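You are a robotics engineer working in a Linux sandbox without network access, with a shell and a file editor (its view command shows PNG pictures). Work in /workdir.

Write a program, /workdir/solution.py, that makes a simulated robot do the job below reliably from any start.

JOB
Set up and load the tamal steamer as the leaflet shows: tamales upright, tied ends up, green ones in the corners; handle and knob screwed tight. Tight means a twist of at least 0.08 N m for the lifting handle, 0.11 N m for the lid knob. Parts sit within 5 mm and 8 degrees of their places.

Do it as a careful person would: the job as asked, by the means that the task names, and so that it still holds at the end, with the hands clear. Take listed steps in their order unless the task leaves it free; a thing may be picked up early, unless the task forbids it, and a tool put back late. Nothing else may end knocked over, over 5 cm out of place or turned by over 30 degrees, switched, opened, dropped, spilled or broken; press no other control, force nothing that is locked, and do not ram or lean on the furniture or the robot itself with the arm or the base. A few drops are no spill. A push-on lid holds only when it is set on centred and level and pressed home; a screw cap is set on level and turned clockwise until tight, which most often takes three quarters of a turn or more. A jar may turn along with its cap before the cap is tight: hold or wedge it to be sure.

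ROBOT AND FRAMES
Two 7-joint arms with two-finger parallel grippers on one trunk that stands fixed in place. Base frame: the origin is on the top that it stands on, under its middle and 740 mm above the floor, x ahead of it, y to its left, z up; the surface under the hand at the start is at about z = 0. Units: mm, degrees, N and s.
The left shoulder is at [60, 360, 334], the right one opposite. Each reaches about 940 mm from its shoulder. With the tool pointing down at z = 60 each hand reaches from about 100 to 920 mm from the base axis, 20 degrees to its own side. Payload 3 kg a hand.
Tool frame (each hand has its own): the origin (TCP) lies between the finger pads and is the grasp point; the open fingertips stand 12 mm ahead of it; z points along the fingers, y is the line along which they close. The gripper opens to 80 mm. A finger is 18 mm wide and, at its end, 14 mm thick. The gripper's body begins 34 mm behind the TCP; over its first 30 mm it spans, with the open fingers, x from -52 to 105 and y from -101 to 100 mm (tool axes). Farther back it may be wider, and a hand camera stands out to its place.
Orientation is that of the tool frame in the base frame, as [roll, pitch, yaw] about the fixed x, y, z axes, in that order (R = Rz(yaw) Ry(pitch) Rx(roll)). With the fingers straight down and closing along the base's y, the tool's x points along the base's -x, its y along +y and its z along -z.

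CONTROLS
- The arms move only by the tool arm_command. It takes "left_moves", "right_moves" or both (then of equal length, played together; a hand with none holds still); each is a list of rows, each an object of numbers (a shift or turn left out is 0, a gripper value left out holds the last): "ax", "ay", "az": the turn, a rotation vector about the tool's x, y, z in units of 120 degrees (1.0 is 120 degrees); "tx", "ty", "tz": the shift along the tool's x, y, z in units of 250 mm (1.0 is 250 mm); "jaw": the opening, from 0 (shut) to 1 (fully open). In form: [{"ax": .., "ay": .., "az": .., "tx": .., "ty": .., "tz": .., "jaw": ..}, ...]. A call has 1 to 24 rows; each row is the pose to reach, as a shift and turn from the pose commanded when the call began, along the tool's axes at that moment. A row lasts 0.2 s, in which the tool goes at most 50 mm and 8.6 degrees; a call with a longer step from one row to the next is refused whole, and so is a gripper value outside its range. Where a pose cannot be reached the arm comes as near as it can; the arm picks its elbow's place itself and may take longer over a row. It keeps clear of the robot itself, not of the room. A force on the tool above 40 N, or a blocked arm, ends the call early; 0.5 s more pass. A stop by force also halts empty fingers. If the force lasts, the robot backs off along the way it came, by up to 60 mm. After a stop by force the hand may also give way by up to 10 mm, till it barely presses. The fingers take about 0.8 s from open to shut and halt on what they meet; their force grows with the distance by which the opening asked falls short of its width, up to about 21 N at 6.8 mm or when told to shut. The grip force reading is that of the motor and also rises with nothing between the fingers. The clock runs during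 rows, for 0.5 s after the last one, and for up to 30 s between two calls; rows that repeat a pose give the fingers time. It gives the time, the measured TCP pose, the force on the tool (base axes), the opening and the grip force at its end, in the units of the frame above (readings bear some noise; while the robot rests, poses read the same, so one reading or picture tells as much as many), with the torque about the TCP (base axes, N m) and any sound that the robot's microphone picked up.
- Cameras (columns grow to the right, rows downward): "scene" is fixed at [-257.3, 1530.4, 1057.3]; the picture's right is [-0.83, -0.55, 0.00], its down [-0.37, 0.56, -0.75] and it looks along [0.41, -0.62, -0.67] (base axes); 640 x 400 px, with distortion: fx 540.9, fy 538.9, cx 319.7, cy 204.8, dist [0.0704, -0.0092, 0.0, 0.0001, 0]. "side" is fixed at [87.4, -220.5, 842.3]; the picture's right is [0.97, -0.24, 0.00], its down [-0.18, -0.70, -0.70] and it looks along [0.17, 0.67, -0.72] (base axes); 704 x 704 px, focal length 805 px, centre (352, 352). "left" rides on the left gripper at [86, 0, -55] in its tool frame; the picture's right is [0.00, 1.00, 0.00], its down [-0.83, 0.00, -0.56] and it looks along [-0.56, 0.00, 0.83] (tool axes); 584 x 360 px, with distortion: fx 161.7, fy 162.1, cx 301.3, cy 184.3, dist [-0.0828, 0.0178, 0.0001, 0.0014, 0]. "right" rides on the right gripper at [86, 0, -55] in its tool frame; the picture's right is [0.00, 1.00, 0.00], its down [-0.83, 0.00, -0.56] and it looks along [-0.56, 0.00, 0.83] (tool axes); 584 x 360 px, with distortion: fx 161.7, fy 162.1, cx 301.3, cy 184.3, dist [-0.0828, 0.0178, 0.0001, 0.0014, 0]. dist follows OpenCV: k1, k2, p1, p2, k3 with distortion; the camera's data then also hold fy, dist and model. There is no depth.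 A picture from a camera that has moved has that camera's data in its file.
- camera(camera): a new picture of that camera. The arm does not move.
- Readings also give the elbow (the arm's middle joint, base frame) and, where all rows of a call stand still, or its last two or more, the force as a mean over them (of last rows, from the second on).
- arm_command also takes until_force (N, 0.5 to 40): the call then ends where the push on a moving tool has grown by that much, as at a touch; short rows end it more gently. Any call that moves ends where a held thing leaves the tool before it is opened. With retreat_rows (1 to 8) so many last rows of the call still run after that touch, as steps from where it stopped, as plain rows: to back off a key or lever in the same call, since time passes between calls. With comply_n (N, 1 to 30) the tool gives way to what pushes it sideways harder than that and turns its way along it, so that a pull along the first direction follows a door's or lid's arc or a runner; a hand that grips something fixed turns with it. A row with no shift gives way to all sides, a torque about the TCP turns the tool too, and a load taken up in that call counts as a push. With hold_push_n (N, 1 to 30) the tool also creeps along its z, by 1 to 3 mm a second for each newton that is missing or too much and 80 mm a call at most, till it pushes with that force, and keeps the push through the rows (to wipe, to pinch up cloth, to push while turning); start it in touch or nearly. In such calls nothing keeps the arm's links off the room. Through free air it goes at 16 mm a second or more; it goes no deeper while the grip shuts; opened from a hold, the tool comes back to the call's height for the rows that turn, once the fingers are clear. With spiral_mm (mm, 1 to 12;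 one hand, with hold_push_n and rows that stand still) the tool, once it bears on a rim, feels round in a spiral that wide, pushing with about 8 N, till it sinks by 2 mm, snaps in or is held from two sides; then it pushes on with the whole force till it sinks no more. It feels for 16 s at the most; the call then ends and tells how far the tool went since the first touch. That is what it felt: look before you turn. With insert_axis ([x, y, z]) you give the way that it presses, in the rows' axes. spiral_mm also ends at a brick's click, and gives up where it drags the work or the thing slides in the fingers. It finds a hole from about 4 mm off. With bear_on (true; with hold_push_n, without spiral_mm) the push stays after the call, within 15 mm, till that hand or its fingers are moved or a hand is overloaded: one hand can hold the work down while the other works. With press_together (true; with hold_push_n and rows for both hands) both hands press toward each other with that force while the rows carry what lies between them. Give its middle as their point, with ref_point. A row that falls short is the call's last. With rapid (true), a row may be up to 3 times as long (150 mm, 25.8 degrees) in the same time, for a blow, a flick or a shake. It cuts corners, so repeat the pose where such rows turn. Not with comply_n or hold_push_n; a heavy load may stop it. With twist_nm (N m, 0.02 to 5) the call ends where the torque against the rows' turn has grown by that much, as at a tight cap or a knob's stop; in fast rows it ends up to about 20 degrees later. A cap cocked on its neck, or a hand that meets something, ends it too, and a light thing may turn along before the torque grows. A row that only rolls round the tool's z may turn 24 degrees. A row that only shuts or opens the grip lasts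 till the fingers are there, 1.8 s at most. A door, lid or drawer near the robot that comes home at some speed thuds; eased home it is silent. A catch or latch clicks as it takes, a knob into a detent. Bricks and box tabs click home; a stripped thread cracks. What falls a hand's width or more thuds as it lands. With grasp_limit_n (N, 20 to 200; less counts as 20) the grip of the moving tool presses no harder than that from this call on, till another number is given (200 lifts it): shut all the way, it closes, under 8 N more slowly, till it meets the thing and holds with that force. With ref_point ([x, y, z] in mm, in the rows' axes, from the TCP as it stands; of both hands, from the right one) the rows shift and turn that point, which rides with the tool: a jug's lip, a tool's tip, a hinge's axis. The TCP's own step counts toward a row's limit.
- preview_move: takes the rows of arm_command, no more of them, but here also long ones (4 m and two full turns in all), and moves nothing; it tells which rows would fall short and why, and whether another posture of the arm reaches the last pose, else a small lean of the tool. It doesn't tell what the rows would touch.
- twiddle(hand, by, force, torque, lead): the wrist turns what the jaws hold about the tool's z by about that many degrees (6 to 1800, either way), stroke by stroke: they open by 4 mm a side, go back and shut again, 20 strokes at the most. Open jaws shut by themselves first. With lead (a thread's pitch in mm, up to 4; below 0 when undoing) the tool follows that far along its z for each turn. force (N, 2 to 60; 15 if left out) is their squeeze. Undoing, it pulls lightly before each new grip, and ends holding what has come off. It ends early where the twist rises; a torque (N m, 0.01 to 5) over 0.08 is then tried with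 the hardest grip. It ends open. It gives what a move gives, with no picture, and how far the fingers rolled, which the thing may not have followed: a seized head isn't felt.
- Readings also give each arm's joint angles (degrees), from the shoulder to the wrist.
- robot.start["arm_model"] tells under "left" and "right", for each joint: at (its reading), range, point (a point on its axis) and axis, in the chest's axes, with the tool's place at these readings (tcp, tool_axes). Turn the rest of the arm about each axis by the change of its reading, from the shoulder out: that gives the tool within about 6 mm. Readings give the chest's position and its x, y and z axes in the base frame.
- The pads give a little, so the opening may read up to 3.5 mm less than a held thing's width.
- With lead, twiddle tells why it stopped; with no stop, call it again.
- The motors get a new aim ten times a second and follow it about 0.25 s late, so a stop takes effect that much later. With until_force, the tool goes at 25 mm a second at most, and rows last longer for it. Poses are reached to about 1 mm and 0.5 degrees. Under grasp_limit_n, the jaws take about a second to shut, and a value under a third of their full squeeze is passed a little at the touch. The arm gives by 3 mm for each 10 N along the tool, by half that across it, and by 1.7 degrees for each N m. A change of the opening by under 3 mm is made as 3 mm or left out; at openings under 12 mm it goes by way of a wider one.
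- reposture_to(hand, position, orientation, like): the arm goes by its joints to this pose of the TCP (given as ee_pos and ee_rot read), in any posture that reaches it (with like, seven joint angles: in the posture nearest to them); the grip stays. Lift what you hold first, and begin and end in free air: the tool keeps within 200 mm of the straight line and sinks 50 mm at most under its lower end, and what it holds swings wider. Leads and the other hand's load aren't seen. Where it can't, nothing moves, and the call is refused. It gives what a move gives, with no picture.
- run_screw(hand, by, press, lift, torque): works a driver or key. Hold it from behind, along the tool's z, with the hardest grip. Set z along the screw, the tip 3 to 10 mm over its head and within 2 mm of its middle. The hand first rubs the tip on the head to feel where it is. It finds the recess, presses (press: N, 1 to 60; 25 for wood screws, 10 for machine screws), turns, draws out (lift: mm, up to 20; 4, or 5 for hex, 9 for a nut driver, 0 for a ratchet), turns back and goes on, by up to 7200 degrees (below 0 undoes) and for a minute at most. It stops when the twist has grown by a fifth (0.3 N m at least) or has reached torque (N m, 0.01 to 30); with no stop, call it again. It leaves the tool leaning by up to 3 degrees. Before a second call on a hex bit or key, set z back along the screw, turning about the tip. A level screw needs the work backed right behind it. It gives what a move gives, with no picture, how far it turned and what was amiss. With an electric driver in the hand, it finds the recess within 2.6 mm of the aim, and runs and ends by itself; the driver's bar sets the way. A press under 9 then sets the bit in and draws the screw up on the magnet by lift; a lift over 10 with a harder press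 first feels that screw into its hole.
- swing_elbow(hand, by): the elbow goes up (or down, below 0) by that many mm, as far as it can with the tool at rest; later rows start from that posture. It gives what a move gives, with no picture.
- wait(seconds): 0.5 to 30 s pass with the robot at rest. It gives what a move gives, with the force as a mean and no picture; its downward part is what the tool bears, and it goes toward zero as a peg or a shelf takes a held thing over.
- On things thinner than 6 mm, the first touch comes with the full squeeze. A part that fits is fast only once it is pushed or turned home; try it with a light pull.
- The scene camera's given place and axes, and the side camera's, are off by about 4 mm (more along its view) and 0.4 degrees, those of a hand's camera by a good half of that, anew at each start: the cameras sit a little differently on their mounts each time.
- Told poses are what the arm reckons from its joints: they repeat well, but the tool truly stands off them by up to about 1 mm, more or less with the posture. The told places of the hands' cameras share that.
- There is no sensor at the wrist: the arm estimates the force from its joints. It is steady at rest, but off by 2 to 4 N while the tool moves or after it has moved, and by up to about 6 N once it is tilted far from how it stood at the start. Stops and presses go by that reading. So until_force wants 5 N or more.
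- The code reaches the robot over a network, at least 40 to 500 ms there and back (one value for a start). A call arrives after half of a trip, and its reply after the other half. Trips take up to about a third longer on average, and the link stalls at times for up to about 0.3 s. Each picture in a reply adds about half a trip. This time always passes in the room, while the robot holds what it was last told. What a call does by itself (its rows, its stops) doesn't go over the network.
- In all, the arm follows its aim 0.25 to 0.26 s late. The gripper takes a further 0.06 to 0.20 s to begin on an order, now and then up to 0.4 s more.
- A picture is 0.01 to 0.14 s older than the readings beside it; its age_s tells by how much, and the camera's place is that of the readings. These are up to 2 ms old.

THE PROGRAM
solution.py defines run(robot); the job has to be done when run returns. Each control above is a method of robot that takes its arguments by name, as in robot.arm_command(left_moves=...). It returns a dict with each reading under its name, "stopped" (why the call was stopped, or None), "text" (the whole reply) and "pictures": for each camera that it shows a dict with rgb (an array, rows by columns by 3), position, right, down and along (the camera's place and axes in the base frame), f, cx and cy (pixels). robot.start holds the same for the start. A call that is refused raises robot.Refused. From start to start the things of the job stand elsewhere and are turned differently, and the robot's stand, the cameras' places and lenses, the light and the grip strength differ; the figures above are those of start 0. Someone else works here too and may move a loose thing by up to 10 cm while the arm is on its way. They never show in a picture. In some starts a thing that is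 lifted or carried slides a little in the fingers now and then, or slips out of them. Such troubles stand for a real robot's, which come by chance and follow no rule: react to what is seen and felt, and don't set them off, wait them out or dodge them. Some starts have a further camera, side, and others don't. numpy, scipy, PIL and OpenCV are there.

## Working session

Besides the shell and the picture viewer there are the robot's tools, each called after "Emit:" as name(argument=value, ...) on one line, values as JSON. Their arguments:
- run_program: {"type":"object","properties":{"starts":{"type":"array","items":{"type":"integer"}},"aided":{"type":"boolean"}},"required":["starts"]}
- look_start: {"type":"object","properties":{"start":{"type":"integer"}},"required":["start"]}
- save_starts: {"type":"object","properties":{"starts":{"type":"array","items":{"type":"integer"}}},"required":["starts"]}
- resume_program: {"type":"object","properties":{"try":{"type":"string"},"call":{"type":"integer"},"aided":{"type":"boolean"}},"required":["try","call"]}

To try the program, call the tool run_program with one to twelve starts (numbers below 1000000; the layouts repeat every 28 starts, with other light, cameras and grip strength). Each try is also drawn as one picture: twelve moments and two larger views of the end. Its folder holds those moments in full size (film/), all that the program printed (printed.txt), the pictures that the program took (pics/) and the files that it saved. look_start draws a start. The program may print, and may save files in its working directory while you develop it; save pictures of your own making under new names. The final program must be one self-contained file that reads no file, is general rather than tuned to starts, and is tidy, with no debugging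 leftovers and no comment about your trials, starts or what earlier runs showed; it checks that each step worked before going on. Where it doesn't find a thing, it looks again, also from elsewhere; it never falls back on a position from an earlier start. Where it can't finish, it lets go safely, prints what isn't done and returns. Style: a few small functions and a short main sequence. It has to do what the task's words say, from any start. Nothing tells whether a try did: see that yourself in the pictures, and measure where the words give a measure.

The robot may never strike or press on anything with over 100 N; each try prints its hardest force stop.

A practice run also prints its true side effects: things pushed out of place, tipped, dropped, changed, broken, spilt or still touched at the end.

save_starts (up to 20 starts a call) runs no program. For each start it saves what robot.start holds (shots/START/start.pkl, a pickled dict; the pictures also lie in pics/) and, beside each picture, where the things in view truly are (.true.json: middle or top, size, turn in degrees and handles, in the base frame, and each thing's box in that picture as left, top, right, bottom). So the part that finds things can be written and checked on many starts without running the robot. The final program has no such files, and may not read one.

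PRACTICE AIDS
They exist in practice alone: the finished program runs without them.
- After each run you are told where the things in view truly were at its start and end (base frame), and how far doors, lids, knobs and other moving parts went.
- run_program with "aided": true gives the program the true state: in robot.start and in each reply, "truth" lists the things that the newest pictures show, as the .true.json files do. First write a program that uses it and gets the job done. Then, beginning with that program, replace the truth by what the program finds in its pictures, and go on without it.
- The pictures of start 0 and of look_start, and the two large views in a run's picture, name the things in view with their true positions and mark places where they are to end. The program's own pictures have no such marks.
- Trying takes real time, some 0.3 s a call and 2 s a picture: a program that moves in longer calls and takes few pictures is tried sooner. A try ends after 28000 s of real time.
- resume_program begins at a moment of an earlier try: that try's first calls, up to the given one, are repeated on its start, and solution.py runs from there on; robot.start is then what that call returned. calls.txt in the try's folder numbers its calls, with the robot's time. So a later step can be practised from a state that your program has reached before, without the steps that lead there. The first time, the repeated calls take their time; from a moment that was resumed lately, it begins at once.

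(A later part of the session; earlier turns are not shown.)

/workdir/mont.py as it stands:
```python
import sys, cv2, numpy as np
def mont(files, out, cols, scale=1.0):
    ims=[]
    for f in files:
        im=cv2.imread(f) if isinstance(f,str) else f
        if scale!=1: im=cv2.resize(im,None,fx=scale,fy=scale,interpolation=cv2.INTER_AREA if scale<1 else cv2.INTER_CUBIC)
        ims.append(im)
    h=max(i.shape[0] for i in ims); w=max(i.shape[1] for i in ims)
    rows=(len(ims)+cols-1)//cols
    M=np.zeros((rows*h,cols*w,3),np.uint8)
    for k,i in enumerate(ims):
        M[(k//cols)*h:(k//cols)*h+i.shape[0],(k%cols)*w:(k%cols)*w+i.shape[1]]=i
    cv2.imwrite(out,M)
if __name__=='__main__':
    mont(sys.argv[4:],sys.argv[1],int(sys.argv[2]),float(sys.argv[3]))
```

View /workdir/v/a.png

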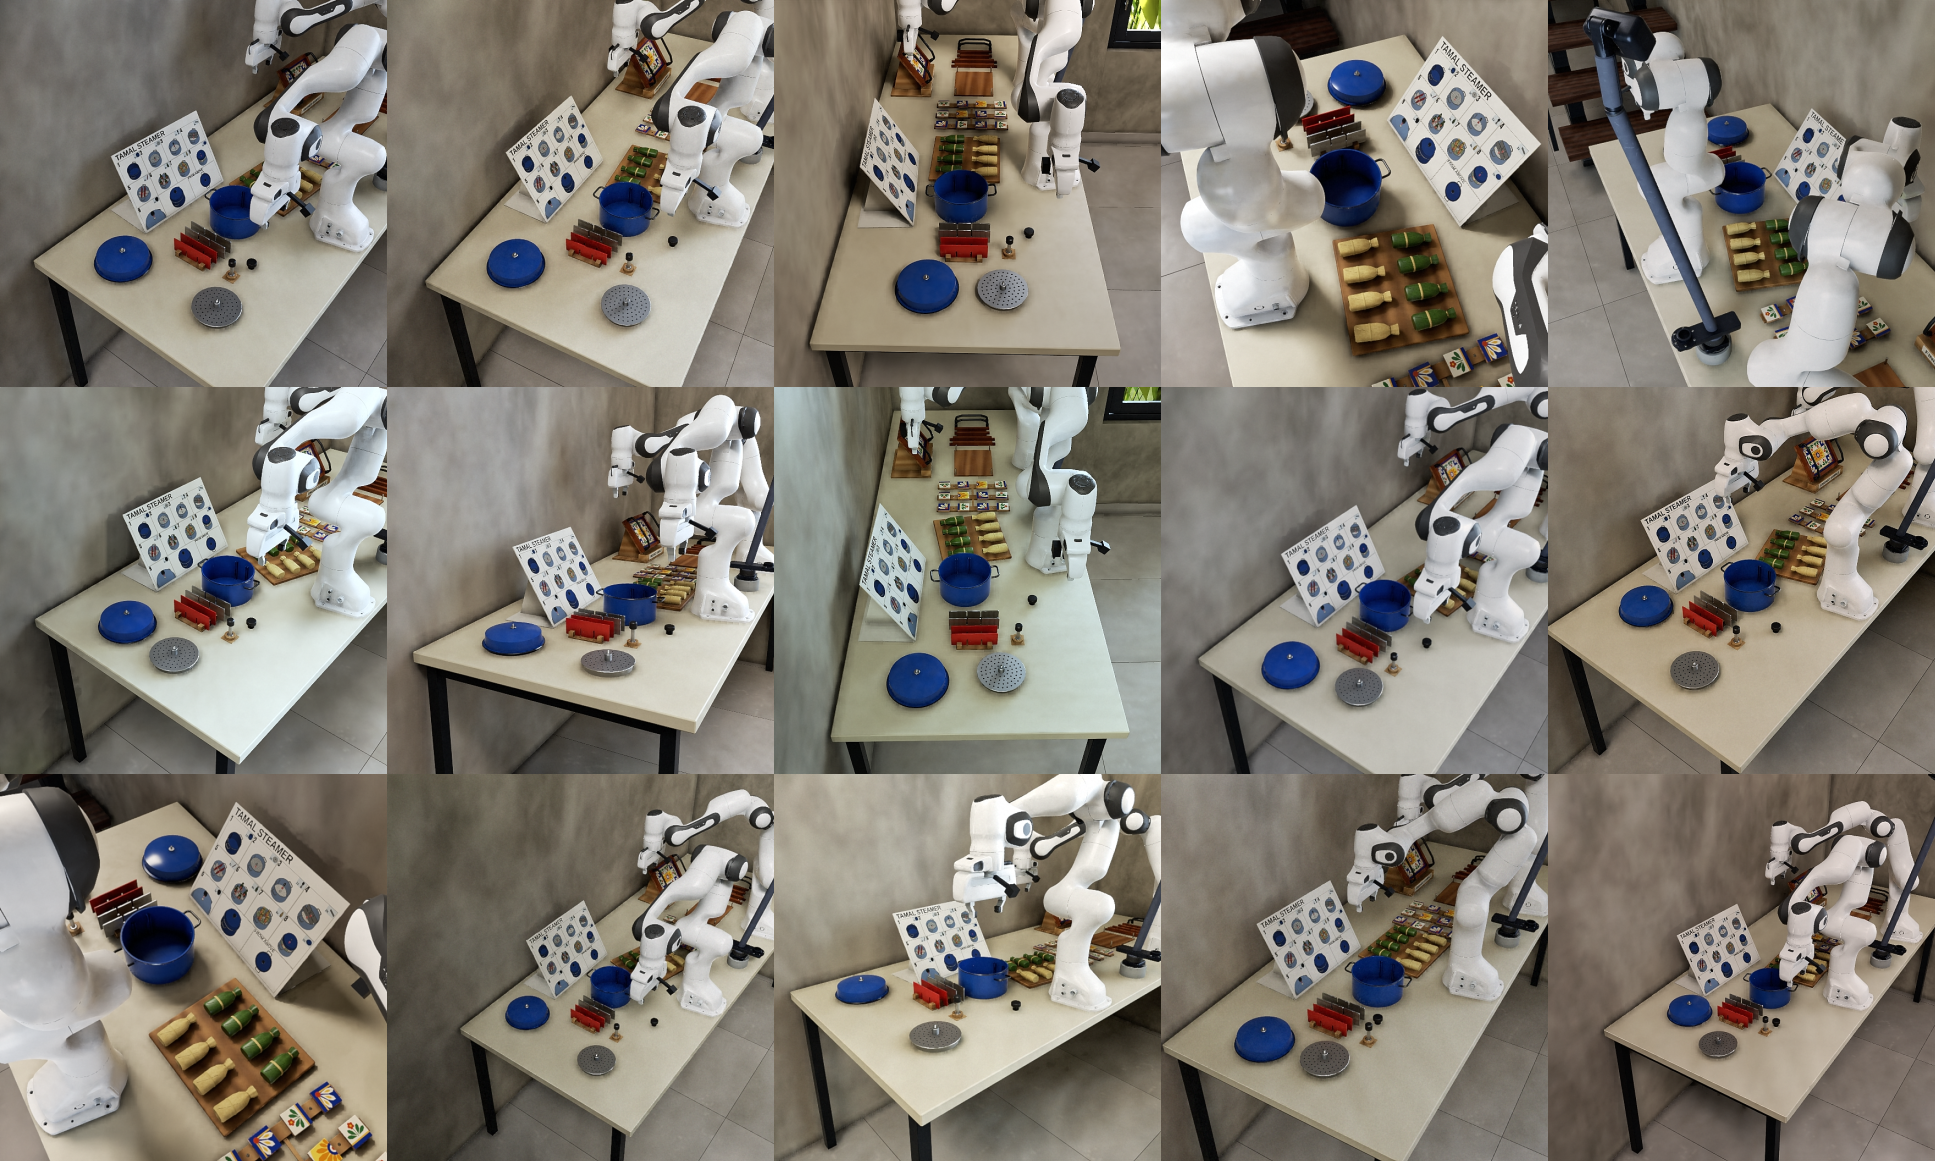

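```bash
cd /workdir; cat > geo.py <<'EOF'
import numpy as np, cv2, json, pickle
from scipy.spatial.transform import Rotation as Rot
def loadpic(png):
    c=json.load(open(png[:-4]+'.json'))
    c={k:(np.array(v,float) if isinstance(v,list) else v) for k,v in c.items()}
    c['rgb']=cv2.imread(png)[:,:,::-1].copy()
    return c
def KD(c):
    return np.array([[c['f'],0,c['cx']],[0,c.get('fy',c['f']),c['cy']],[0,0,1.]]), np.array(c.get('dist',np.zeros(5)),float)
def axes(c):
    return np.array([c['right'],c['down'],c['along']],float)
def project(c,P):
    P=np.asarray(P,float); q=(P-c['position'])@axes(c).T
    x,y=q[...,0]/q[...,2],q[...,1]/q[...,2]
    k1,k2,p1,p2,k3=c.get('dist',np.zeros(5)); r2=x*x+y*y
    g=1+k1*r2+k2*r2*r2+k3*r2**3
    xd=x*g+2*p1*x*y+p2*(r2+2*x*x); yd=y*g+p1*(r2+2*y*y)+2*p2*x*y
    return np.stack([c['f']*xd+c['cx'],c.get('fy',c['f'])*yd+c['cy']],-1)
def ray(c,uv):
    K,D=KD(c); uv=np.asarray(uv,float)
    n=cv2.undistortPointsIter(uv.reshape(-1,1,2),K,D,None,None,(3,50,1e-9)).reshape(-1,2)
    d=np.c_[n,np.ones(len(n))]@axes(c)
    return (d/np.linalg.norm(d,axis=1,keepdims=True)).reshape(uv.shape[:-1]+(3,))
def onz(c,uv,z):
    d=ray(c,uv); t=(z-c['position'][2])/d[...,2]
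    return c['position']+d*t[...,None] if d.ndim>1 else c['position']+d*t
def tri(obs):
    A=np.zeros((3,3));b=np.zeros(3)
    for c,uv in obs:
        d=ray(c,uv);M=np.eye(3)-np.outer(d,d);A+=M;b+=M@c['position']
    return np.linalg.solve(A,b)
def plane(c,o,ex,ey,w,h,res):
    xs=(np.arange(int(w/res))-w/res/2)*res; ys=(np.arange(int(h/res))-h/res/2)*res
    P=np.asarray(o,float)+xs[None,:,None]*np.asarray(ex,float)+ys[:,None,None]*np.asarray(ey,float)
    uv=project(c,P).astype(np.float32)
    return cv2.remap(c['rgb'],uv[...,0],uv[...,1],cv2.INTER_CUBIC)
def save(f,rgb): cv2.imwrite(f,np.ascontiguousarray(rgb[:,:,::-1]))
EOF
python3 - <<'EOF'
from geo import *
a=loadpic('shots/0/pics/000_scene.png');b=loadpic('shots/0/pics/000_side.png')
print(tri([(a,(169,139)),(b,(570,80))]), tri([(a,(307,172)),(b,(578,418))]))
print(onz(a,(232,229),0),onz(a,(307,172),0),onz(b,(578,418),0))
print('wall',onz(a,(66,283),0))
l=loadpic('shots/0/pics/000_left.png')
print(tri([(a,(169,139)),(l,(463,279))]),tri([(a,(268,71)),(l,(279,284))]))
print('knob',onz(a,(373,258),15))
EOF
```

```text
[682.3935036  794.58210142 263.90298738] [556.91946087 393.78337003 -34.96988034]
[544.64761124 763.19685373   0.        ] [516.23954072 435.61775322   0.        ] [ 5.51575606e+02  3.74717095e+02 -1.13686838e-13]
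wall [ 761.545713   1137.02964149    0.        ]
[689.94242314 791.98682047 266.33749031] [704.26728202 363.81832832 261.48956545]
knob [156.78756847 654.5642386   15.        ]
```

```bash
cd /workdir; cat > explib.py <<'EOF'
import numpy as np
from scipy.spatial.transform import Rotation as Rot
DOWN=np.diag([-1.,1,-1])
def pose(r,h='left'):
    return np.array(r[h+'_ee_pos'],float),Rot.from_euler('xyz',r[h+'_ee_rot'],degrees=True).as_matrix()
def rot(ax,a): return Rot.from_euler(ax,a,degrees=True).as_matrix()
class Arm:
    def __init__(s,robot,h='left'):
        s.robot=robot;s.h=h;s.r=robot.start;s.p,s.R=pose(s.r,h)
    def rows(s,pts,jaw=None):
        out=[]
        for p,R in pts:
            t=s.R.T@(p-s.p)/250; a=np.degrees(Rot.from_matrix(s.R.T@R).as_rotvec())/120
            row=dict(tx=t[0],ty=t[1],tz=t[2],ax=a[0],ay=a[1],az=a[2])
            row={k:float(v) for k,v in row.items()}
            if jaw is not None: row['jaw']=jaw/80
            out.append(row)
        return out
    def go(s,p,R=None,jaw=None,step=40,turn=8,**kw):
        p=np.array(p,float);R=s.R if R is None else R
        rv=Rot.from_matrix(s.R.T@R).as_rotvec()
        n=max(1,int(np.ceil(max(np.linalg.norm(p-s.p)/step,np.degrees(np.linalg.norm(rv))/turn))))
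        pts=[(s.p+(p-s.p)*k/n,s.R@Rot.from_rotvec(rv*k/n).as_matrix()) for k in range(1,n+1)]
        while pts:
            ch,pts=pts[:24],pts[24:]
            s.r=s.robot.arm_command(**{s.h+'_moves':s.rows(ch,jaw)},**kw)
            s.p,s.R=ch[-1]
            if s.r['stopped']:
                print('STOP',s.r['stopped']);s.p,s.R=pose(s.r,s.h);break
        return s.r
    def show(s,tag=''):
        r=s.r;h=s.h
        print(tag,'t',r['clock'],'cmd',np.round(s.p,1),'pos',r[h+'_ee_pos'],r[h+'_ee_rot'],'F',r[h+'_force'],'T',r[h+'_torque'],'w',r[h+'_gripper_width'],r[h+'_grip_force'],'q',r[h+'_joint angles'])
    def look(s):
        return s.robot.camera(camera=s.h)
EOF
cat explib.py > solution.py; cat >> solution.py <<'EOF'
def run(robot):
    a=Arm(robot)
    r=a.go([400,450,330],DOWN); print(r['text']); print(list(r.keys()),list(r['pictures']))
    R=rot('y',-26)@DOWN
    al=R@np.array([-.56,0,.83])
    for y,u in [(470,.72),(580,.72),(690,.72),(690,.42),(580,.42),(470,.42)]:
        c=np.array([530+165*u,y,265*u])
        cam=c-al*135
        a.go(cam-R@np.array([86,0,-55.]),R);a.show('leaf');r=a.look()
    print(r['text'])
    a.go([400,470,260],DOWN)
    for p in [(358,552,230),(358,552,130),(340,650,130),(340,750,130),(340,850,130),(230,780,130),(200,680,100),(200,940,110),(490,950,130),(380,260,220),(380,260,100),(270,260,100)]:
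        if p[1]==260 and p[2]==220: a.go([400,700,250])
        a.go(p,DOWN);a.show('p');a.look()
EOF
```

```text
(no output)
```

Emit:
run_program(starts=[0], aided=true)

```text
start 0: the program ran to its end; ended at 47 s after 39 calls; force stops 0; side effects: none; picture: runs/003_start0/film.png
truly, at the start (base frame, mm): tamal steamer pot middle [358.0, 552.0, 49.0], turned -101.0 degrees; steaming rack middle [178.0, 944.0, 25.0], turned -111.0 degrees; silver divider middle [340.0, 734.0, 33.0], turned 0.0 degrees; red divider middle [340.0, 802.0, 33.0], turned 0.0 degrees; silver divider middle [340.0, 700.0, 33.0], turned 0.0 degrees; red divider middle [340.0, 768.0, 33.0], turned 0.0 degrees; banana-leaf tamal middle [378.0, 365.0, 28.0], turned -93.0 degrees; banana-leaf tamal middle [379.0, 300.0, 28.0], turned -88.0 degrees; banana-leaf tamal middle [380.0, 227.0, 28.0], turned -91.0 degrees; banana-leaf tamal middle [380.0, 161.0, 28.0], turned -86.0 degrees; corn-husk tamal middle [243.0, 369.0, 28.0], turned -87.0 degrees; corn-husk tamal middle [244.0, 295.0, 28.0], turned -92.0 degrees; corn-husk tamal middle [245.0, 228.0, 28.0], turned -89.0 degrees; corn-husk tamal middle [245.0, 153.0, 28.0], turned -94.0 degrees; domed steamer lid middle [491.0, 951.0, 34.0], turned -107.0 degrees; lifting handle middle [195.0, 780.0, 39.0], turned -90.0 degrees
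truly, at the end (base frame, mm): tamal steamer pot middle [358.0, 552.0, 49.0], turned -101.0 degrees; steaming rack middle [178.0, 944.0, 25.0], turned -111.0 degrees; silver divider middle [340.0, 734.0, 33.0], turned 0.0 degrees; red divider middle [340.0, 802.0, 33.0], turned 0.0 degrees; silver divider middle [340.0, 700.0, 33.0], turned 0.0 degrees; red divider middle [340.0, 768.0, 33.0], turned 0.0 degrees; banana-leaf tamal middle [378.0, 365.0, 28.0], turned -93.0 degrees; banana-leaf tamal middle [379.0, 300.0, 28.0], turned -88.0 degrees; banana-leaf tamal middle [380.0, 227.0, 28.0], turned -91.0 degrees; banana-leaf tamal middle [380.0, 161.0, 28.0], turned -86.0 degrees; corn-husk tamal middle [243.0, 369.0, 28.0], turned -87.0 degrees; corn-husk tamal middle [244.0, 295.0, 28.0], turned -92.0 degrees; corn-husk tamal middle [245.0, 228.0, 28.0], turned -89.0 degrees; corn-husk tamal middle [245.0, 153.0, 28.0], turned -94.0 degrees; domed steamer lid middle [491.0, 951.0, 34.0], turned -107.0 degrees; lifting handle middle [195.0, 780.0, 39.0], turned -90.0 degrees
11.3 cmd [583.6 580.  167.1] pos [583.2, 579.8, 167.1] [179.8, 26.0, 179.8] F [0.7, 3.1, 1.9] T [-0.45, 0.36, -0.24] w 79.9 0.1 q [-19.6, 13.5, 0.6, 135.0, 50.2, 10.4, -67.1]
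leaf t 13.8 cmd [583.6 470.  167.1] pos [583.1, 470.3, 166.9] [180.0, 26.0, 179.9] F [-0.5, 2.9, 0.2] T [-0.25, 0.28, -0.2] w 79.9 0.0 q [-9.3, 9.8, 3.4, 142.4, 47.6, 2.9, -53.3]
taken
p t 18.2 cmd [358. 552. 230.] pos [357.1, 552.2, 230.0] [-179.7, 0.0, -179.8] F [1.8, 0.5, 0.4] T [0.01, 0.17, -0.1] w 79.9 0.1 q [-18.0, -26.1, -16.2, 160.9, -9.7, 44.9, -25.6]
p t 19.8 cmd [358. 552. 130.] pos [358.5, 552.5, 129.9] [-179.8, -0.2, -179.8] F [0.9, 1.7, 0.3] T [-0.34, 0.19, 0.0] w 79.9 0.1 q [-15.4, -7.8, -19.0, 164.2, -6.3, 23.4, -28.2]
p t 21.5 cmd [340. 650. 130.] pos [340.2, 650.0, 129.8] [-179.8, -0.1, 180.0] F [1.4, -1.3, 0.3] T [-0.01, 0.06, -0.12] w 79.9 0.1 q [-19.4, -0.6, -26.7, 155.6, -0.4, 25.1, -45.8]
p t 23.1 cmd [340. 750. 130.] pos [340.2, 749.9, 129.7] [-179.7, -0.1, 180.0] F [-0.7, 0.3, 0.0] T [-0.04, -0.06, -0.13] w 79.9 0.0 q [-25.3, 10.9, -27.9, 141.1, 10.3, 30.0, -61.7]
p t 24.8 cmd [340. 850. 130.] pos [339.6, 850.2, 130.2] [-179.7, -0.2, 180.0] F [0.3, 1.7, -0.2] T [-0.33, 0.33, -0.1] w 79.9 0.0 q [-33.9, 22.6, -26.1, 123.7, 16.3, 37.2, -71.5]
p t 27.4 cmd [230. 780. 130.] pos [229.6, 780.0, 130.3] [-179.9, -0.1, 180.0] F [3.0, -0.2, 1.0] T [-0.18, 0.26, -0.17] w 79.9 0.1 q [-34.2, 7.2, -32.6, 146.4, 8.1, 27.9, -73.8]
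p t 29.1 cmd [200. 680. 100.] pos [199.2, 679.7, 99.7] [179.9, -0.1, 180.0] F [-1.1, 0.8, 0.8] T [-0.39, 0.09, -0.12] w 79.9 0.1 q [-33.3, -1.9, -34.2, 165.3, -4.2, 16.2, -63.5]
p t 31.5 cmd [200. 940. 110.] pos [199.5, 940.5, 109.1] [-179.7, -0.1, 180.0] F [0.8, -1.1, -0.9] T [-0.12, 0.16, -0.09] w 79.9 0.0 q [-48.3, 30.7, -28.6, 116.0, 22.8, 39.1, -91.6]
p t 34.2 cmd [490. 950. 130.] pos [490.2, 950.1, 130.0] [-179.9, -0.3, -179.9] F [0.6, -0.5, 0.9] T [-0.04, 0.23, -0.09] w 79.9 0.0 q [-36.2, 48.6, -23.8, 79.6, 21.1, 56.5, -64.5]
p t 40.0 cmd [380. 260. 220.] pos [379.1, 260.0, 220.3] [179.8, -0.1, -179.9] F [2.5, 2.6, 0.2] T [-0.48, 0.31, -0.08] w 79.9 0.2 q [9.4, -28.3, 9.1, 164.9, 6.0, 43.4, 13.2]
p t 41.6 cmd [380. 260. 100.] pos [379.7, 260.1, 100.2] [-180.0, -0.2, 180.0] F [-0.3, 1.8, 1.1] T [-0.28, 0.12, 0.08] w 79.9 0.1 q [7.0, -3.5, 11.0, 167.5, 2.7, 16.1, 15.5]
p t 46.6 cmd [270. 260. 100.] pos [296.1, 259.5, 99.7] [179.8, -0.2, -180.0] F [1.4, -0.7, -0.5] T [0.01, 0.38, -0.14] w 79.9 0.0 q [-34.4, -73.8, 93.3, 173.6, 91.1, 73.6, -27.7]
```

```bash
cd /workdir; ls runs/003_start0 runs/003_start0/pics | head -90; head -60 runs/003_start0/printed.txt | cut -c1-250; head -12 runs/003_start0/calls.txt | cut -c1-200
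```

```text
runs/003_start0:
calls.txt
film
film.png
pics
printed.txt
solution.py

runs/003_start0/pics:
000_left.json
000_left.png
000_right.json
000_right.png
000_scene.json
000_scene.png
000_side.json
000_side.png
003_left.json
003_left.png
005_left.json
005_left.png
008_left.json
008_left.png
010_left.json
010_left.png
013_left.json
013_left.png
015_left.json
015_left.png
019_left.json
019_left.png
021_left.json
021_left.png
023_left.json
023_left.png
026_left.json
026_left.png
028_left.json
028_left.png
030_left.json
030_left.png
033_left.json
033_left.png
035_left.json
035_left.png
038_left.json
038_left.png
042_left.json
042_left.png
044_left.json
044_left.png
047_left.json
047_left.png
clock: 1.1
left_ee_pos: [399.6, 450.3, 330.3]
left_ee_rot: [-179.9, -0.1, 180.0]
left_force: [1.7, 1.1, 1.5]
left_torque: [-0.48, 0.34, -0.17]
left_gripper_width: 79.9
left_grip_force: 0.0
left_joint angles: [-9.7, -35.5, -4.9, 152.5, -3.1, 63.0, -12.3]
left_elbow: [-56.0, 346.8, 639.1]
right_ee_pos: [604.1, 86.1, 290.8]
right_ee_rot: [180.0, 0.0, -180.0]
right_force: [0.0, 0.0, -0.1]
right_torque: [0.0, 0.0, 0.0]
right_gripper_width: 79.9
right_grip_force: 0.0
right_joint angles: [36.9, 29.9, 3.1, 82.4, -1.6, 67.7, 40.3]
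right_elbow: [240.1, -219.1, 567.0]
left joints allow a turn about the tool's z of: [250.0, -190.0]
chest position: [0.0, -0.1, 334.0]
chest axes: [[1.0, 0.0001, 0.0], [-0.0001, 1.0, 0.0], [0.0, 0.0, 1.0]]
['stopped', 'text', 'clock', 'left_ee_pos', 'left_ee_rot', 'left_force', 'left_torque', 'left_gripper_width', 'left_grip_force', 'left_joint angles', 'left_elbow', 'right_ee_pos', 'right_ee_rot', 'right_force', 'right_torque', 'right_gripper_width', 
leaf t 3.2 cmd [633.1 470.  246.6] pos [632.2, 469.9, 246.3] [179.9, 25.7, -179.8] F [0.0, 1.1, 1.9] T [-0.16, 0.3, 0.01] w 79.9 0.1 q [-2.7, 4.9, -7.1, 135.5, 18.2, 15.0, -26.0]
leaf t 4.9 cmd [633.1 580.  246.6] pos [632.3, 580.4, 246.6] [-180.0, 25.8, -179.8] F [1.4, 3.4, 2.1] T [-0.52, 0.43, -0.08] w 79.9 0.1 q [-12.1, 9.6, -8.4, 127.8, 29.2, 20.8, -45.4]
leaf t 7.3 cmd [633.1 690.  246.6] pos [632.7, 689.2, 246.5] [179.9, 25.8, -179.8] F [1.0, 0.4, 0.5] T [0.1, 0.33, -0.1] w 79.9 0.0 q [-21.0, 17.1, -10.0, 116.0, 33.7, 28.3, -57.0]
leaf t 9.7 cmd [583.6 690.  167.1] pos [583.2, 689.3, 167.1] [179.9, 25.8, -179.8] F [-0.4, 3.2, 0.7] T [-0.35, 0.12, -0.02] w 79.9 0.0 q [-26.9, 19.8, -4.2, 124.1, 47.2, 19.3, -73.0]
leaf t 11.3 cmd [583.6 580.  167.1] pos [583.2, 579.8, 167.1] [179.8, 26.0, 179.8] F [0.7, 3.1, 1.9] T [-0.45, 0.36, -0.24] w 79.9 0.1 q [-19.6, 13.5, 0.6, 135.0, 50.2, 10.4, -67.1]
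leaf t 13.8 cmd [583.6 470.  167.1] pos [583.1, 470.3, 166.9] [180.0, 26.0, 179.9] F [-0.5, 2.9, 0.2] T [-0.25, 0.28, -0.2] w 79.9 0.0 q [-9.3, 9.8, 3.4, 142.4, 47.6, 2.9, -53.3]
taken
p t 18.2 cmd [358. 552. 230.] pos [357.1, 552.2, 230.0] [-179.7, 0.0, -179.8] F [1.8, 0.5, 0.4] T [0.01, 0.17, -0.1] w 79.9 0.1 q [-18.0, -26.1, -16.2, 160.9, -9.7, 44.9, -25.6]
p t 19.8 cmd [358. 552. 130.] pos [358.5, 552.5, 129.9] [-179.8, -0.2, -179.8] F [0.9, 1.7, 0.3] T [-0.34, 0.19, 0.0] w 79.9 0.1 q [-15.4, -7.8, -19.0, 164.2, -6.3, 23.4, -28.2]
p t 21.5 cmd [340. 650. 130.] pos [340.2, 650.0, 129.8] [-179.8, -0.1, 180.0] F [1.4, -1.3, 0.3] T [-0.01, 0.06, -0.12] w 79.9 0.1 q [-19.4, -0.6, -26.7, 155.6, -0.4, 25.1, -45.8]
p t 23.1 cmd [340. 750. 130.] pos [340.2, 749.9, 129.7] [-179.7, -0.1, 180.0] F [-0.7, 0.3, 0.0] T [-0.04, -0.06, -0.13] w 79.9 0.0 q [-25.3, 10.9, -27.9, 141.1, 10.3, 30.0, -61.7]
p t 24.8 cmd [340. 850. 130.] pos [339.6, 850.2, 130.2] [-179.7, -0.2, 180.0] F [0.3, 1.7, -0.2] T [-0.33, 0.33, -0.1] w 79.9 0.0 q [-33.9, 22.6, -26.1, 123.7, 16.3, 37.2, -71.5]
p t 27.4 cmd [230. 780. 130.] pos [229.6, 780.0, 130.3] [-179.9, -0.1, 180.0] F [3.0, -0.2, 1.0] T [-0.18, 0.26, -0.17] w 79.9 0.1 q [-34.2, 7.2, -32.6, 146.4, 8.1, 27.9, -73.8]
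p t 29.1 cmd [200. 680. 100.] pos [199.2, 679.7, 99.7] [179.9, -0.1, 180.0] F [-1.1, 0.8, 0.8] T [-0.39, 0.09, -0.12] w 79.9 0.1 q [-33.3, -1.9, -34.2, 165.3, -4.2, 16.2, -63.5]
p t 31.5 cmd [200. 940. 110.] pos [199.5, 940.5, 109.1] [-179.7, -0.1, 180.0] F [0.8, -1.1, -0.9] T [-0.12, 0.16, -0.09] w 79.9 0.0 q [-48.3, 30.7, -28.6, 116.0, 22.8, 39.1, -91.6]
p t 34.2 cmd [490. 950. 130.] pos [490.2, 950.1, 130.0] [-179.9, -0.3, -179.9] F [0.6, -0.5, 0.9] T [-0.04, 0.23, -0.09] w 79.9 0.0 q [-36.2, 48.6, -23.8, 79.6, 21.1, 56.5, -64.5]
p t 40.0 cmd [380. 260. 220.] pos [379.1, 260.0, 220.3] [179.8, -0.1, -179.9] F [2.5, 2.6, 0.2] T [-0.48, 0.31, -0.08] w 79.9 0.2 q [9.4, -28.3, 9.1, 164.9, 6.0, 43.4, 13.2]
p t 41.6 cmd [380. 260. 100.] pos [379.7, 260.1, 100.2] [-180.0, -0.2, 180.0] F [-0.3, 1.8, 1.1] T [-0.28, 0.12, 0.08] w 79.9 0.1 q [7.0, -3.5, 11.0, 167.5, 2.7, 16.1, 15.5]
p t 46.6 cmd [270. 260. 100.] pos [296.1, 259.5, 99.7] [179.8, -0.2, -180.0] F [1.4, -0.7, -0.5] T [0.01, 0.38, -0.14] w 79.9 0.0 q [-34.4, -73.8, 93.3, 173.6, 91.1, 73.6, -27.7]
1 1.1 s arm_command
2 3.2 s arm_command
3 3.4 s camera
4 4.9 s arm_command
5 5.1 s camera
6 7.3 s arm_command
7 7.5 s camera
8 9.7 s arm_command
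9 9.9 s camera
10 11.3 s arm_command
11 11.6 s camera
12 13.8 s arm_command
```

```bash
cd /workdir; python3 - <<'EOF'
import cv2
from mont import mont
d='runs/003_start0/pics/'
ims=[cv2.rotate(cv2.imread(d+f'{n:03d}_left.png'),cv2.ROTATE_180) for n in (7-2,3,8,10,13,15)]
ims=[cv2.rotate(cv2.imread(d+f'{n:03d}_left.png'),cv2.ROTATE_180) for n in (8,3,10,15)]
mont(ims,'v/a.png',2,1.7)
EOF
```

```text
(no output)
```

View /workdir/v/a.png

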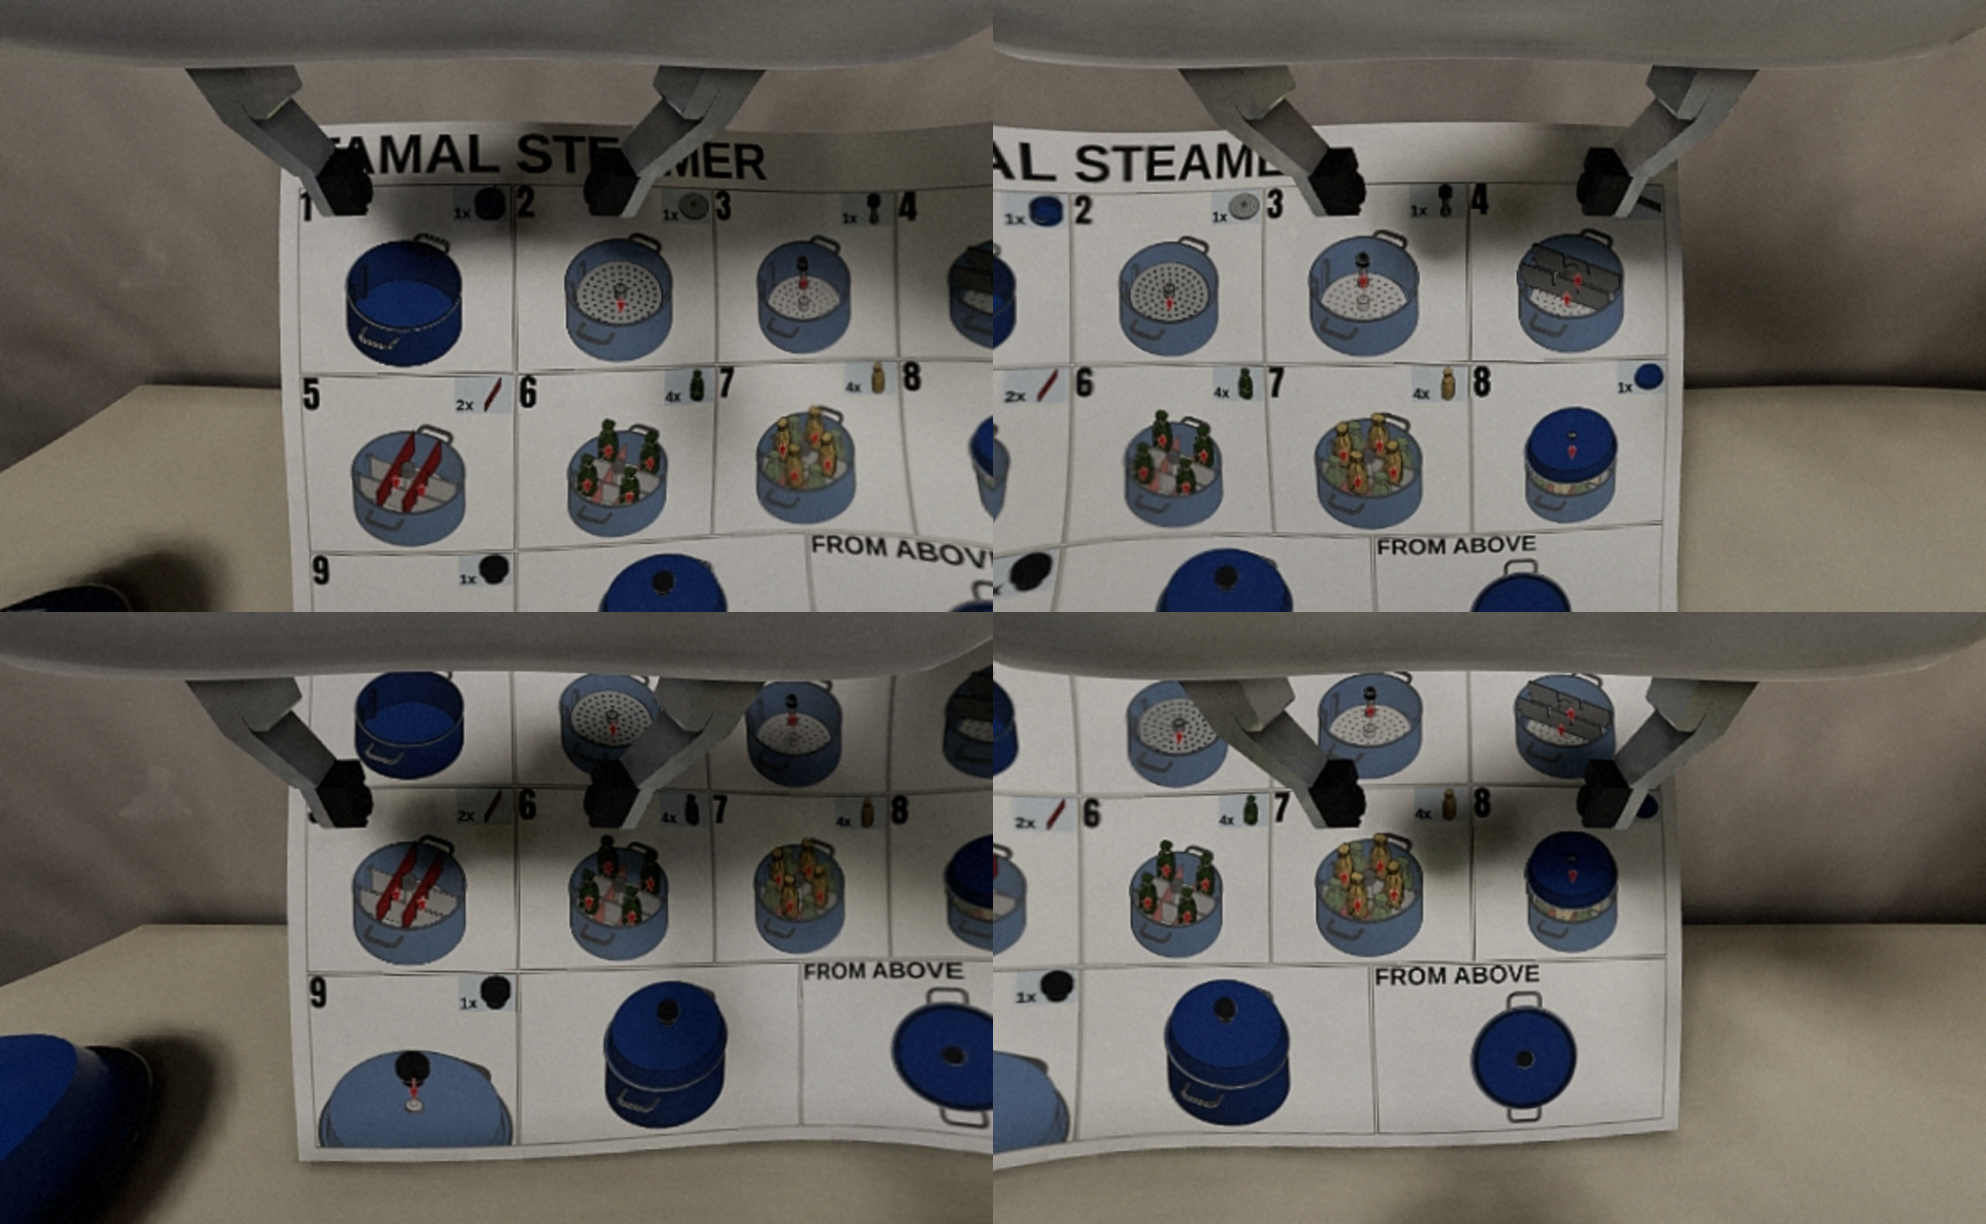

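```bash
cd /workdir; python3 - <<'EOF'
import cv2
from mont import mont
d='runs/003_start0/pics/'
ims=[cv2.imread(d+f'{n:03d}_left.png')[0:300,100:500] for n in (21,23,26,30,35,38)]
mont(ims,'v/a.png',3,1.66)
EOF
```

```text
(no output)
```

View /workdir/v/a.png

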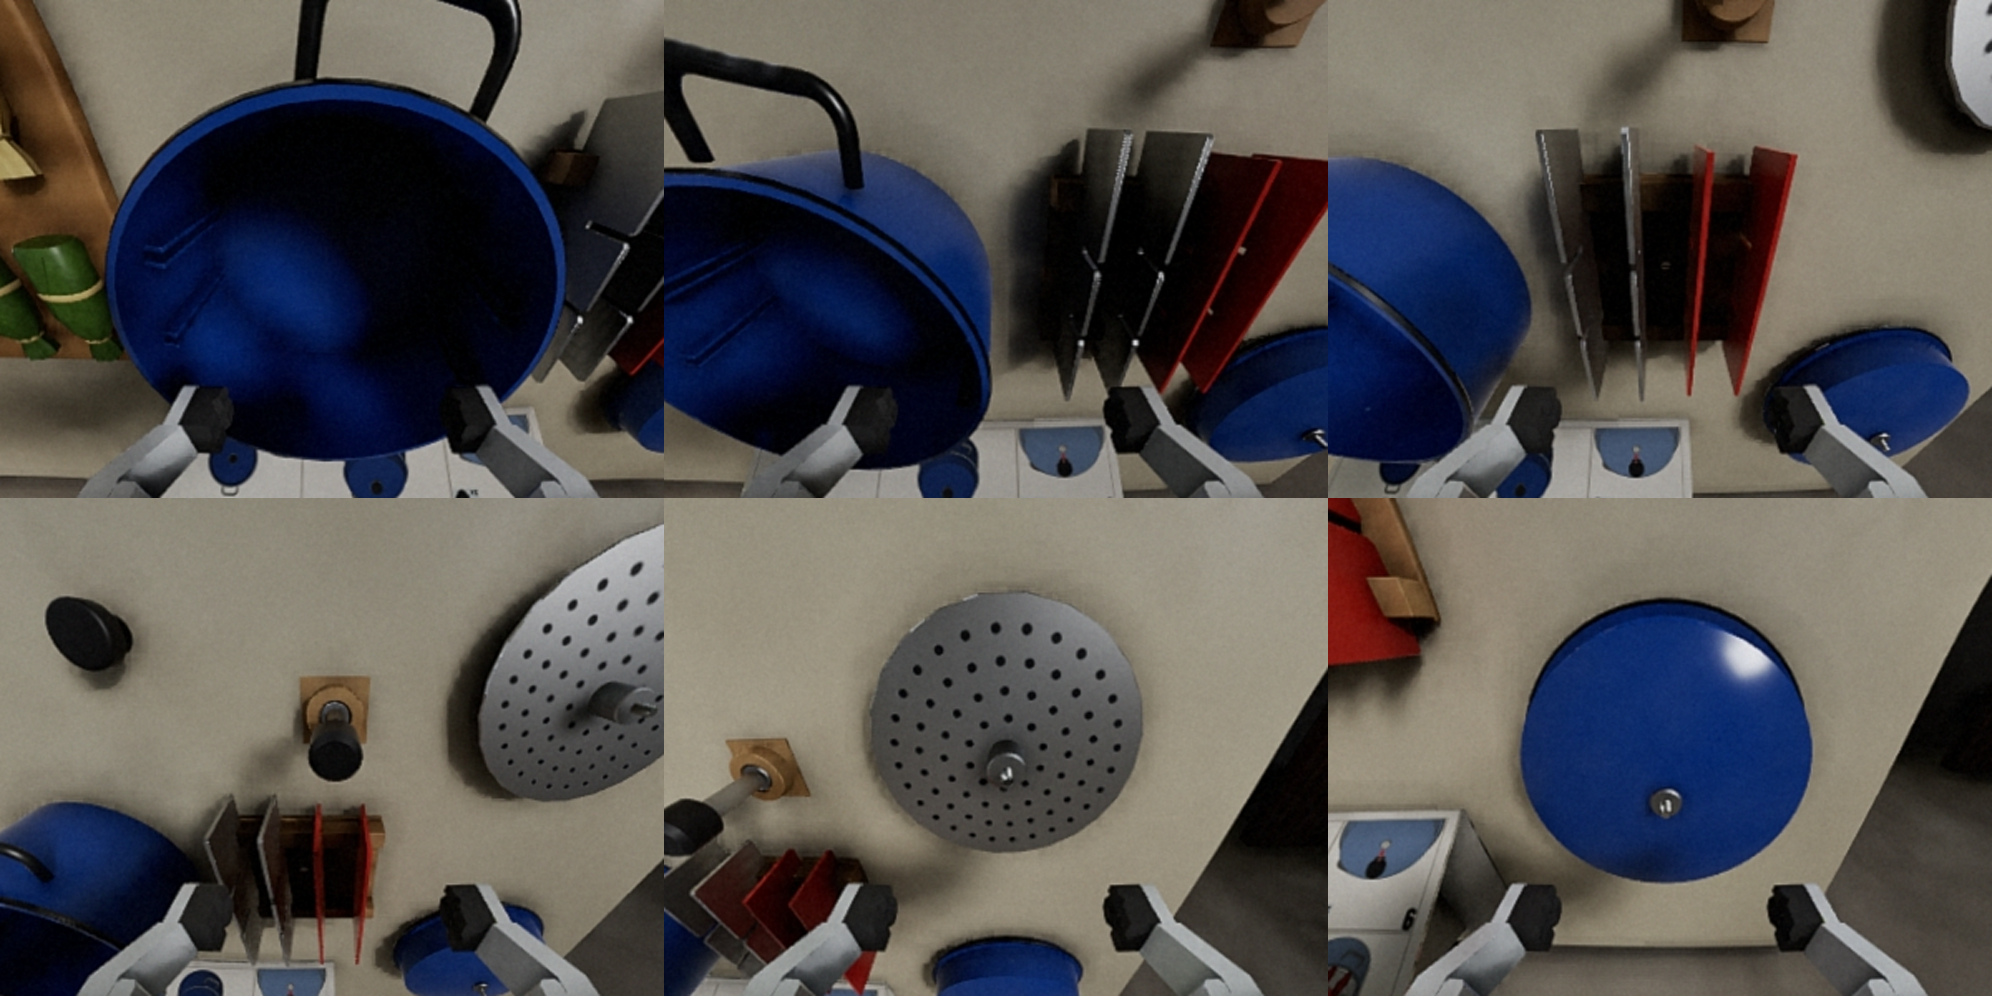

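```bash
cd /workdir; ls runs/003_start0/film; python3 -c "
import cv2
im=cv2.imread('runs/003_start0/film.png');print(im.shape)"
```

```text
00_0s.png
01_5s.png
02_11s.png
03_11s.png
04_17s.png
05_23s.png
06_29s.png
07_34s.png
08_40s.png
09_40s.png
10_47s.png
11_47s.png
(1000, 1280, 3)
```

View /workdir/runs/003_start0/film.png

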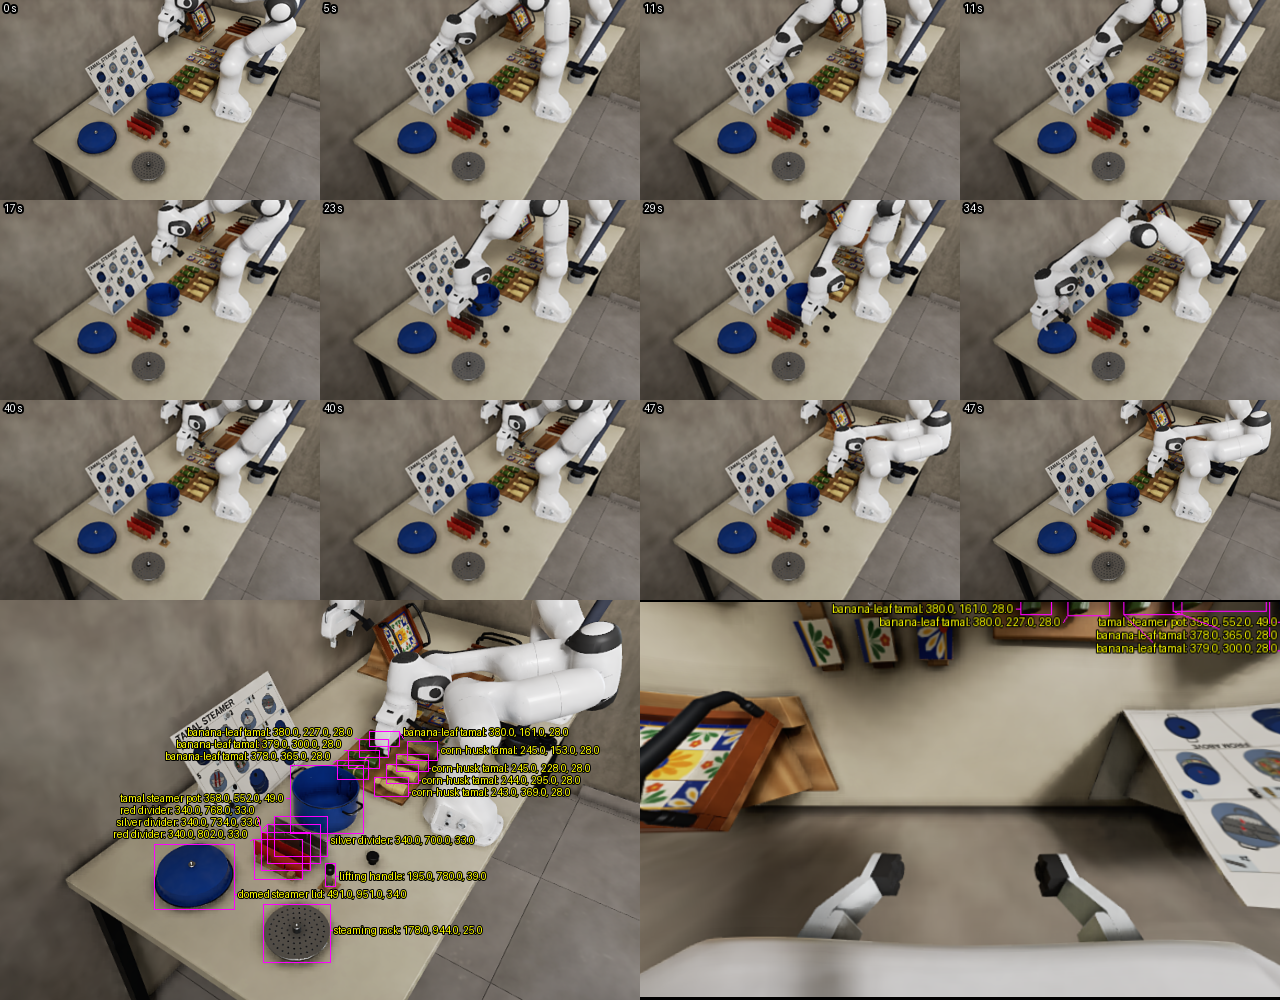

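```bash
cd /workdir; python3 - <<'EOF'
import cv2,json
from mont import mont
ims=[]
for i in range(28):
    im=cv2.imread(f'shots/{i}/pics/000_left.png'); cv2.putText(im,str(i),(5,350),0,1.2,(0,255,255),2); ims.append(im)
    c=json.load(open(f'shots/{i}/pics/000_left.json')); print(i,im.shape[:2],c['f'],c['fy'],c['cx'],c['cy'],c['dist'][:2],end=' | ' if i%2==0 else '\n')
mont(ims,'v/a.png',6,0.56)
EOF
cat > kin.py <<'EOF'
import numpy as np,pickle
from scipy.spatial.transform import Rotation as Rot
from scipy.optimize import least_squares
S=pickle.load(open('/workdir/shots/0/start.pkl','rb'))
def fk(q,h='left',all=False):
    m=S['arm_model'][h];R=np.eye(3);t=np.zeros(3);pts=[];axs=[]
    for k in range(7):
        p=np.array(m['point'][k]);a=np.array(m['axis'][k])
        pts.append(R@p+t+[0,0,334]);axs.append(R@a)
        Q=Rot.from_rotvec(a/np.linalg.norm(a)*np.radians(q[k]-m['at'][k])).as_matrix()
        t=t+R@(p-Q@p);R=R@Q
    P=R@np.array(m['tcp'])+t+[0,0,334];O=R@np.array(m['tool_axes']).T
    return (P,O,np.array(pts),np.array(axs)) if all else (P,O)
def ik(p,R,q0,h='left',w=0.02):
    rg=np.array(S['arm_model'][h]['range']);q0=np.clip(q0,rg[:,0]+1,rg[:,1]-1)
    def f(q):
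        P,O=fk(q,h)
        return np.r_[P-p,Rot.from_matrix(O@R.T).as_rotvec()*300,(q-q0)*w]
    r=least_squares(f,q0,bounds=(rg[:,0],rg[:,1]))
    return r.x,np.linalg.norm(r.fun[:6])
EOF
python3 -c "
from kin import *
print(fk([-48.3, 30.7, -28.6, 116.0, 22.8, 39.1, -91.6]))
print(fk([-34.4, -73.8, 93.3, 173.6, 91.1, 73.6, -27.7]))"
```

```text
0 (360, 584) 161.7 162.1 301.3 184.3 [-0.0828, 0.0178] | 1 (360, 584) 161.7 162.1 301.3 184.3 [-0.0828, 0.0178]
2 (360, 584) 161.7 162.1 301.3 184.3 [-0.0828, 0.0178] | 3 (360, 584) 161.7 162.1 301.3 184.3 [-0.0828, 0.0178]
4 (360, 584) 161.7 162.1 301.3 184.3 [-0.0828, 0.0178] | 5 (360, 584) 161.7 162.1 301.3 184.3 [-0.0828, 0.0178]
6 (360, 584) 161.7 162.1 301.3 184.3 [-0.0828, 0.0178] | 7 (360, 584) 161.7 162.1 301.3 184.3 [-0.0828, 0.0178]
8 (360, 584) 161.7 162.1 301.3 184.3 [-0.0828, 0.0178] | 9 (360, 584) 161.7 162.1 301.3 184.3 [-0.0828, 0.0178]
10 (360, 584) 161.7 162.1 301.3 184.3 [-0.0828, 0.0178] | 11 (360, 584) 161.7 162.1 301.3 184.3 [-0.0828, 0.0178]
12 (360, 584) 161.7 162.1 301.3 184.3 [-0.0828, 0.0178] | 13 (360, 584) 161.7 162.1 301.3 184.3 [-0.0828, 0.0178]
14 (360, 584) 161.7 162.1 301.3 184.3 [-0.0828, 0.0178] | 15 (360, 584) 161.7 162.1 301.3 184.3 [-0.0828, 0.0178]
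16 (360, 584) 161.7 162.1 301.3 184.3 [-0.0828, 0.0178] | 17 (360, 584) 161.7 162.1 301.3 184.3 [-0.0828, 0.0178]
18 (360, 584) 161.7 162.1 301.3 184.3 [-0.0828, 0.0178] | 19 (360, 584) 161.7 162.1 301.3 184.3 [-0.0828, 0.0178]
20 (360, 584) 161.7 162.1 301.3 184.3 [-0.0828, 0.0178] | 21 (360, 584) 161.7 162.1 301.3 184.3 [-0.0828, 0.0178]
22 (360, 584) 161.7 162.1 301.3 184.3 [-0.0828, 0.0178] | 23 (360, 584) 161.7 162.1 301.3 184.3 [-0.0828, 0.0178]
24 (360, 584) 161.7 162.1 301.3 184.3 [-0.0828, 0.0178] | 25 (360, 584) 161.7 162.1 301.3 184.3 [-0.0828, 0.0178]
26 (360, 584) 161.7 162.1 301.3 184.3 [-0.0828, 0.0178] | 27 (360, 584) 161.7 162.1 301.3 184.3 [-0.0828, 0.0178]
(array([199.81049036, 940.39937415, 109.41087193]), array([[-9.99998321e-01,  4.48946344e-04, -1.83229652e-03],
       [ 4.59938900e-04,  9.99981542e-01, -6.06902529e-03],
       [ 1.82947860e-03, -6.06993709e-03, -9.99980030e-01]]))
(array([296.08950116, 259.58709066,  99.83168982]), array([[-0.99999285,  0.00108514, -0.00364955],
       [ 0.00106975,  0.99999074,  0.00418512],
       [ 0.003654  ,  0.00418111, -0.99998471]]))
```

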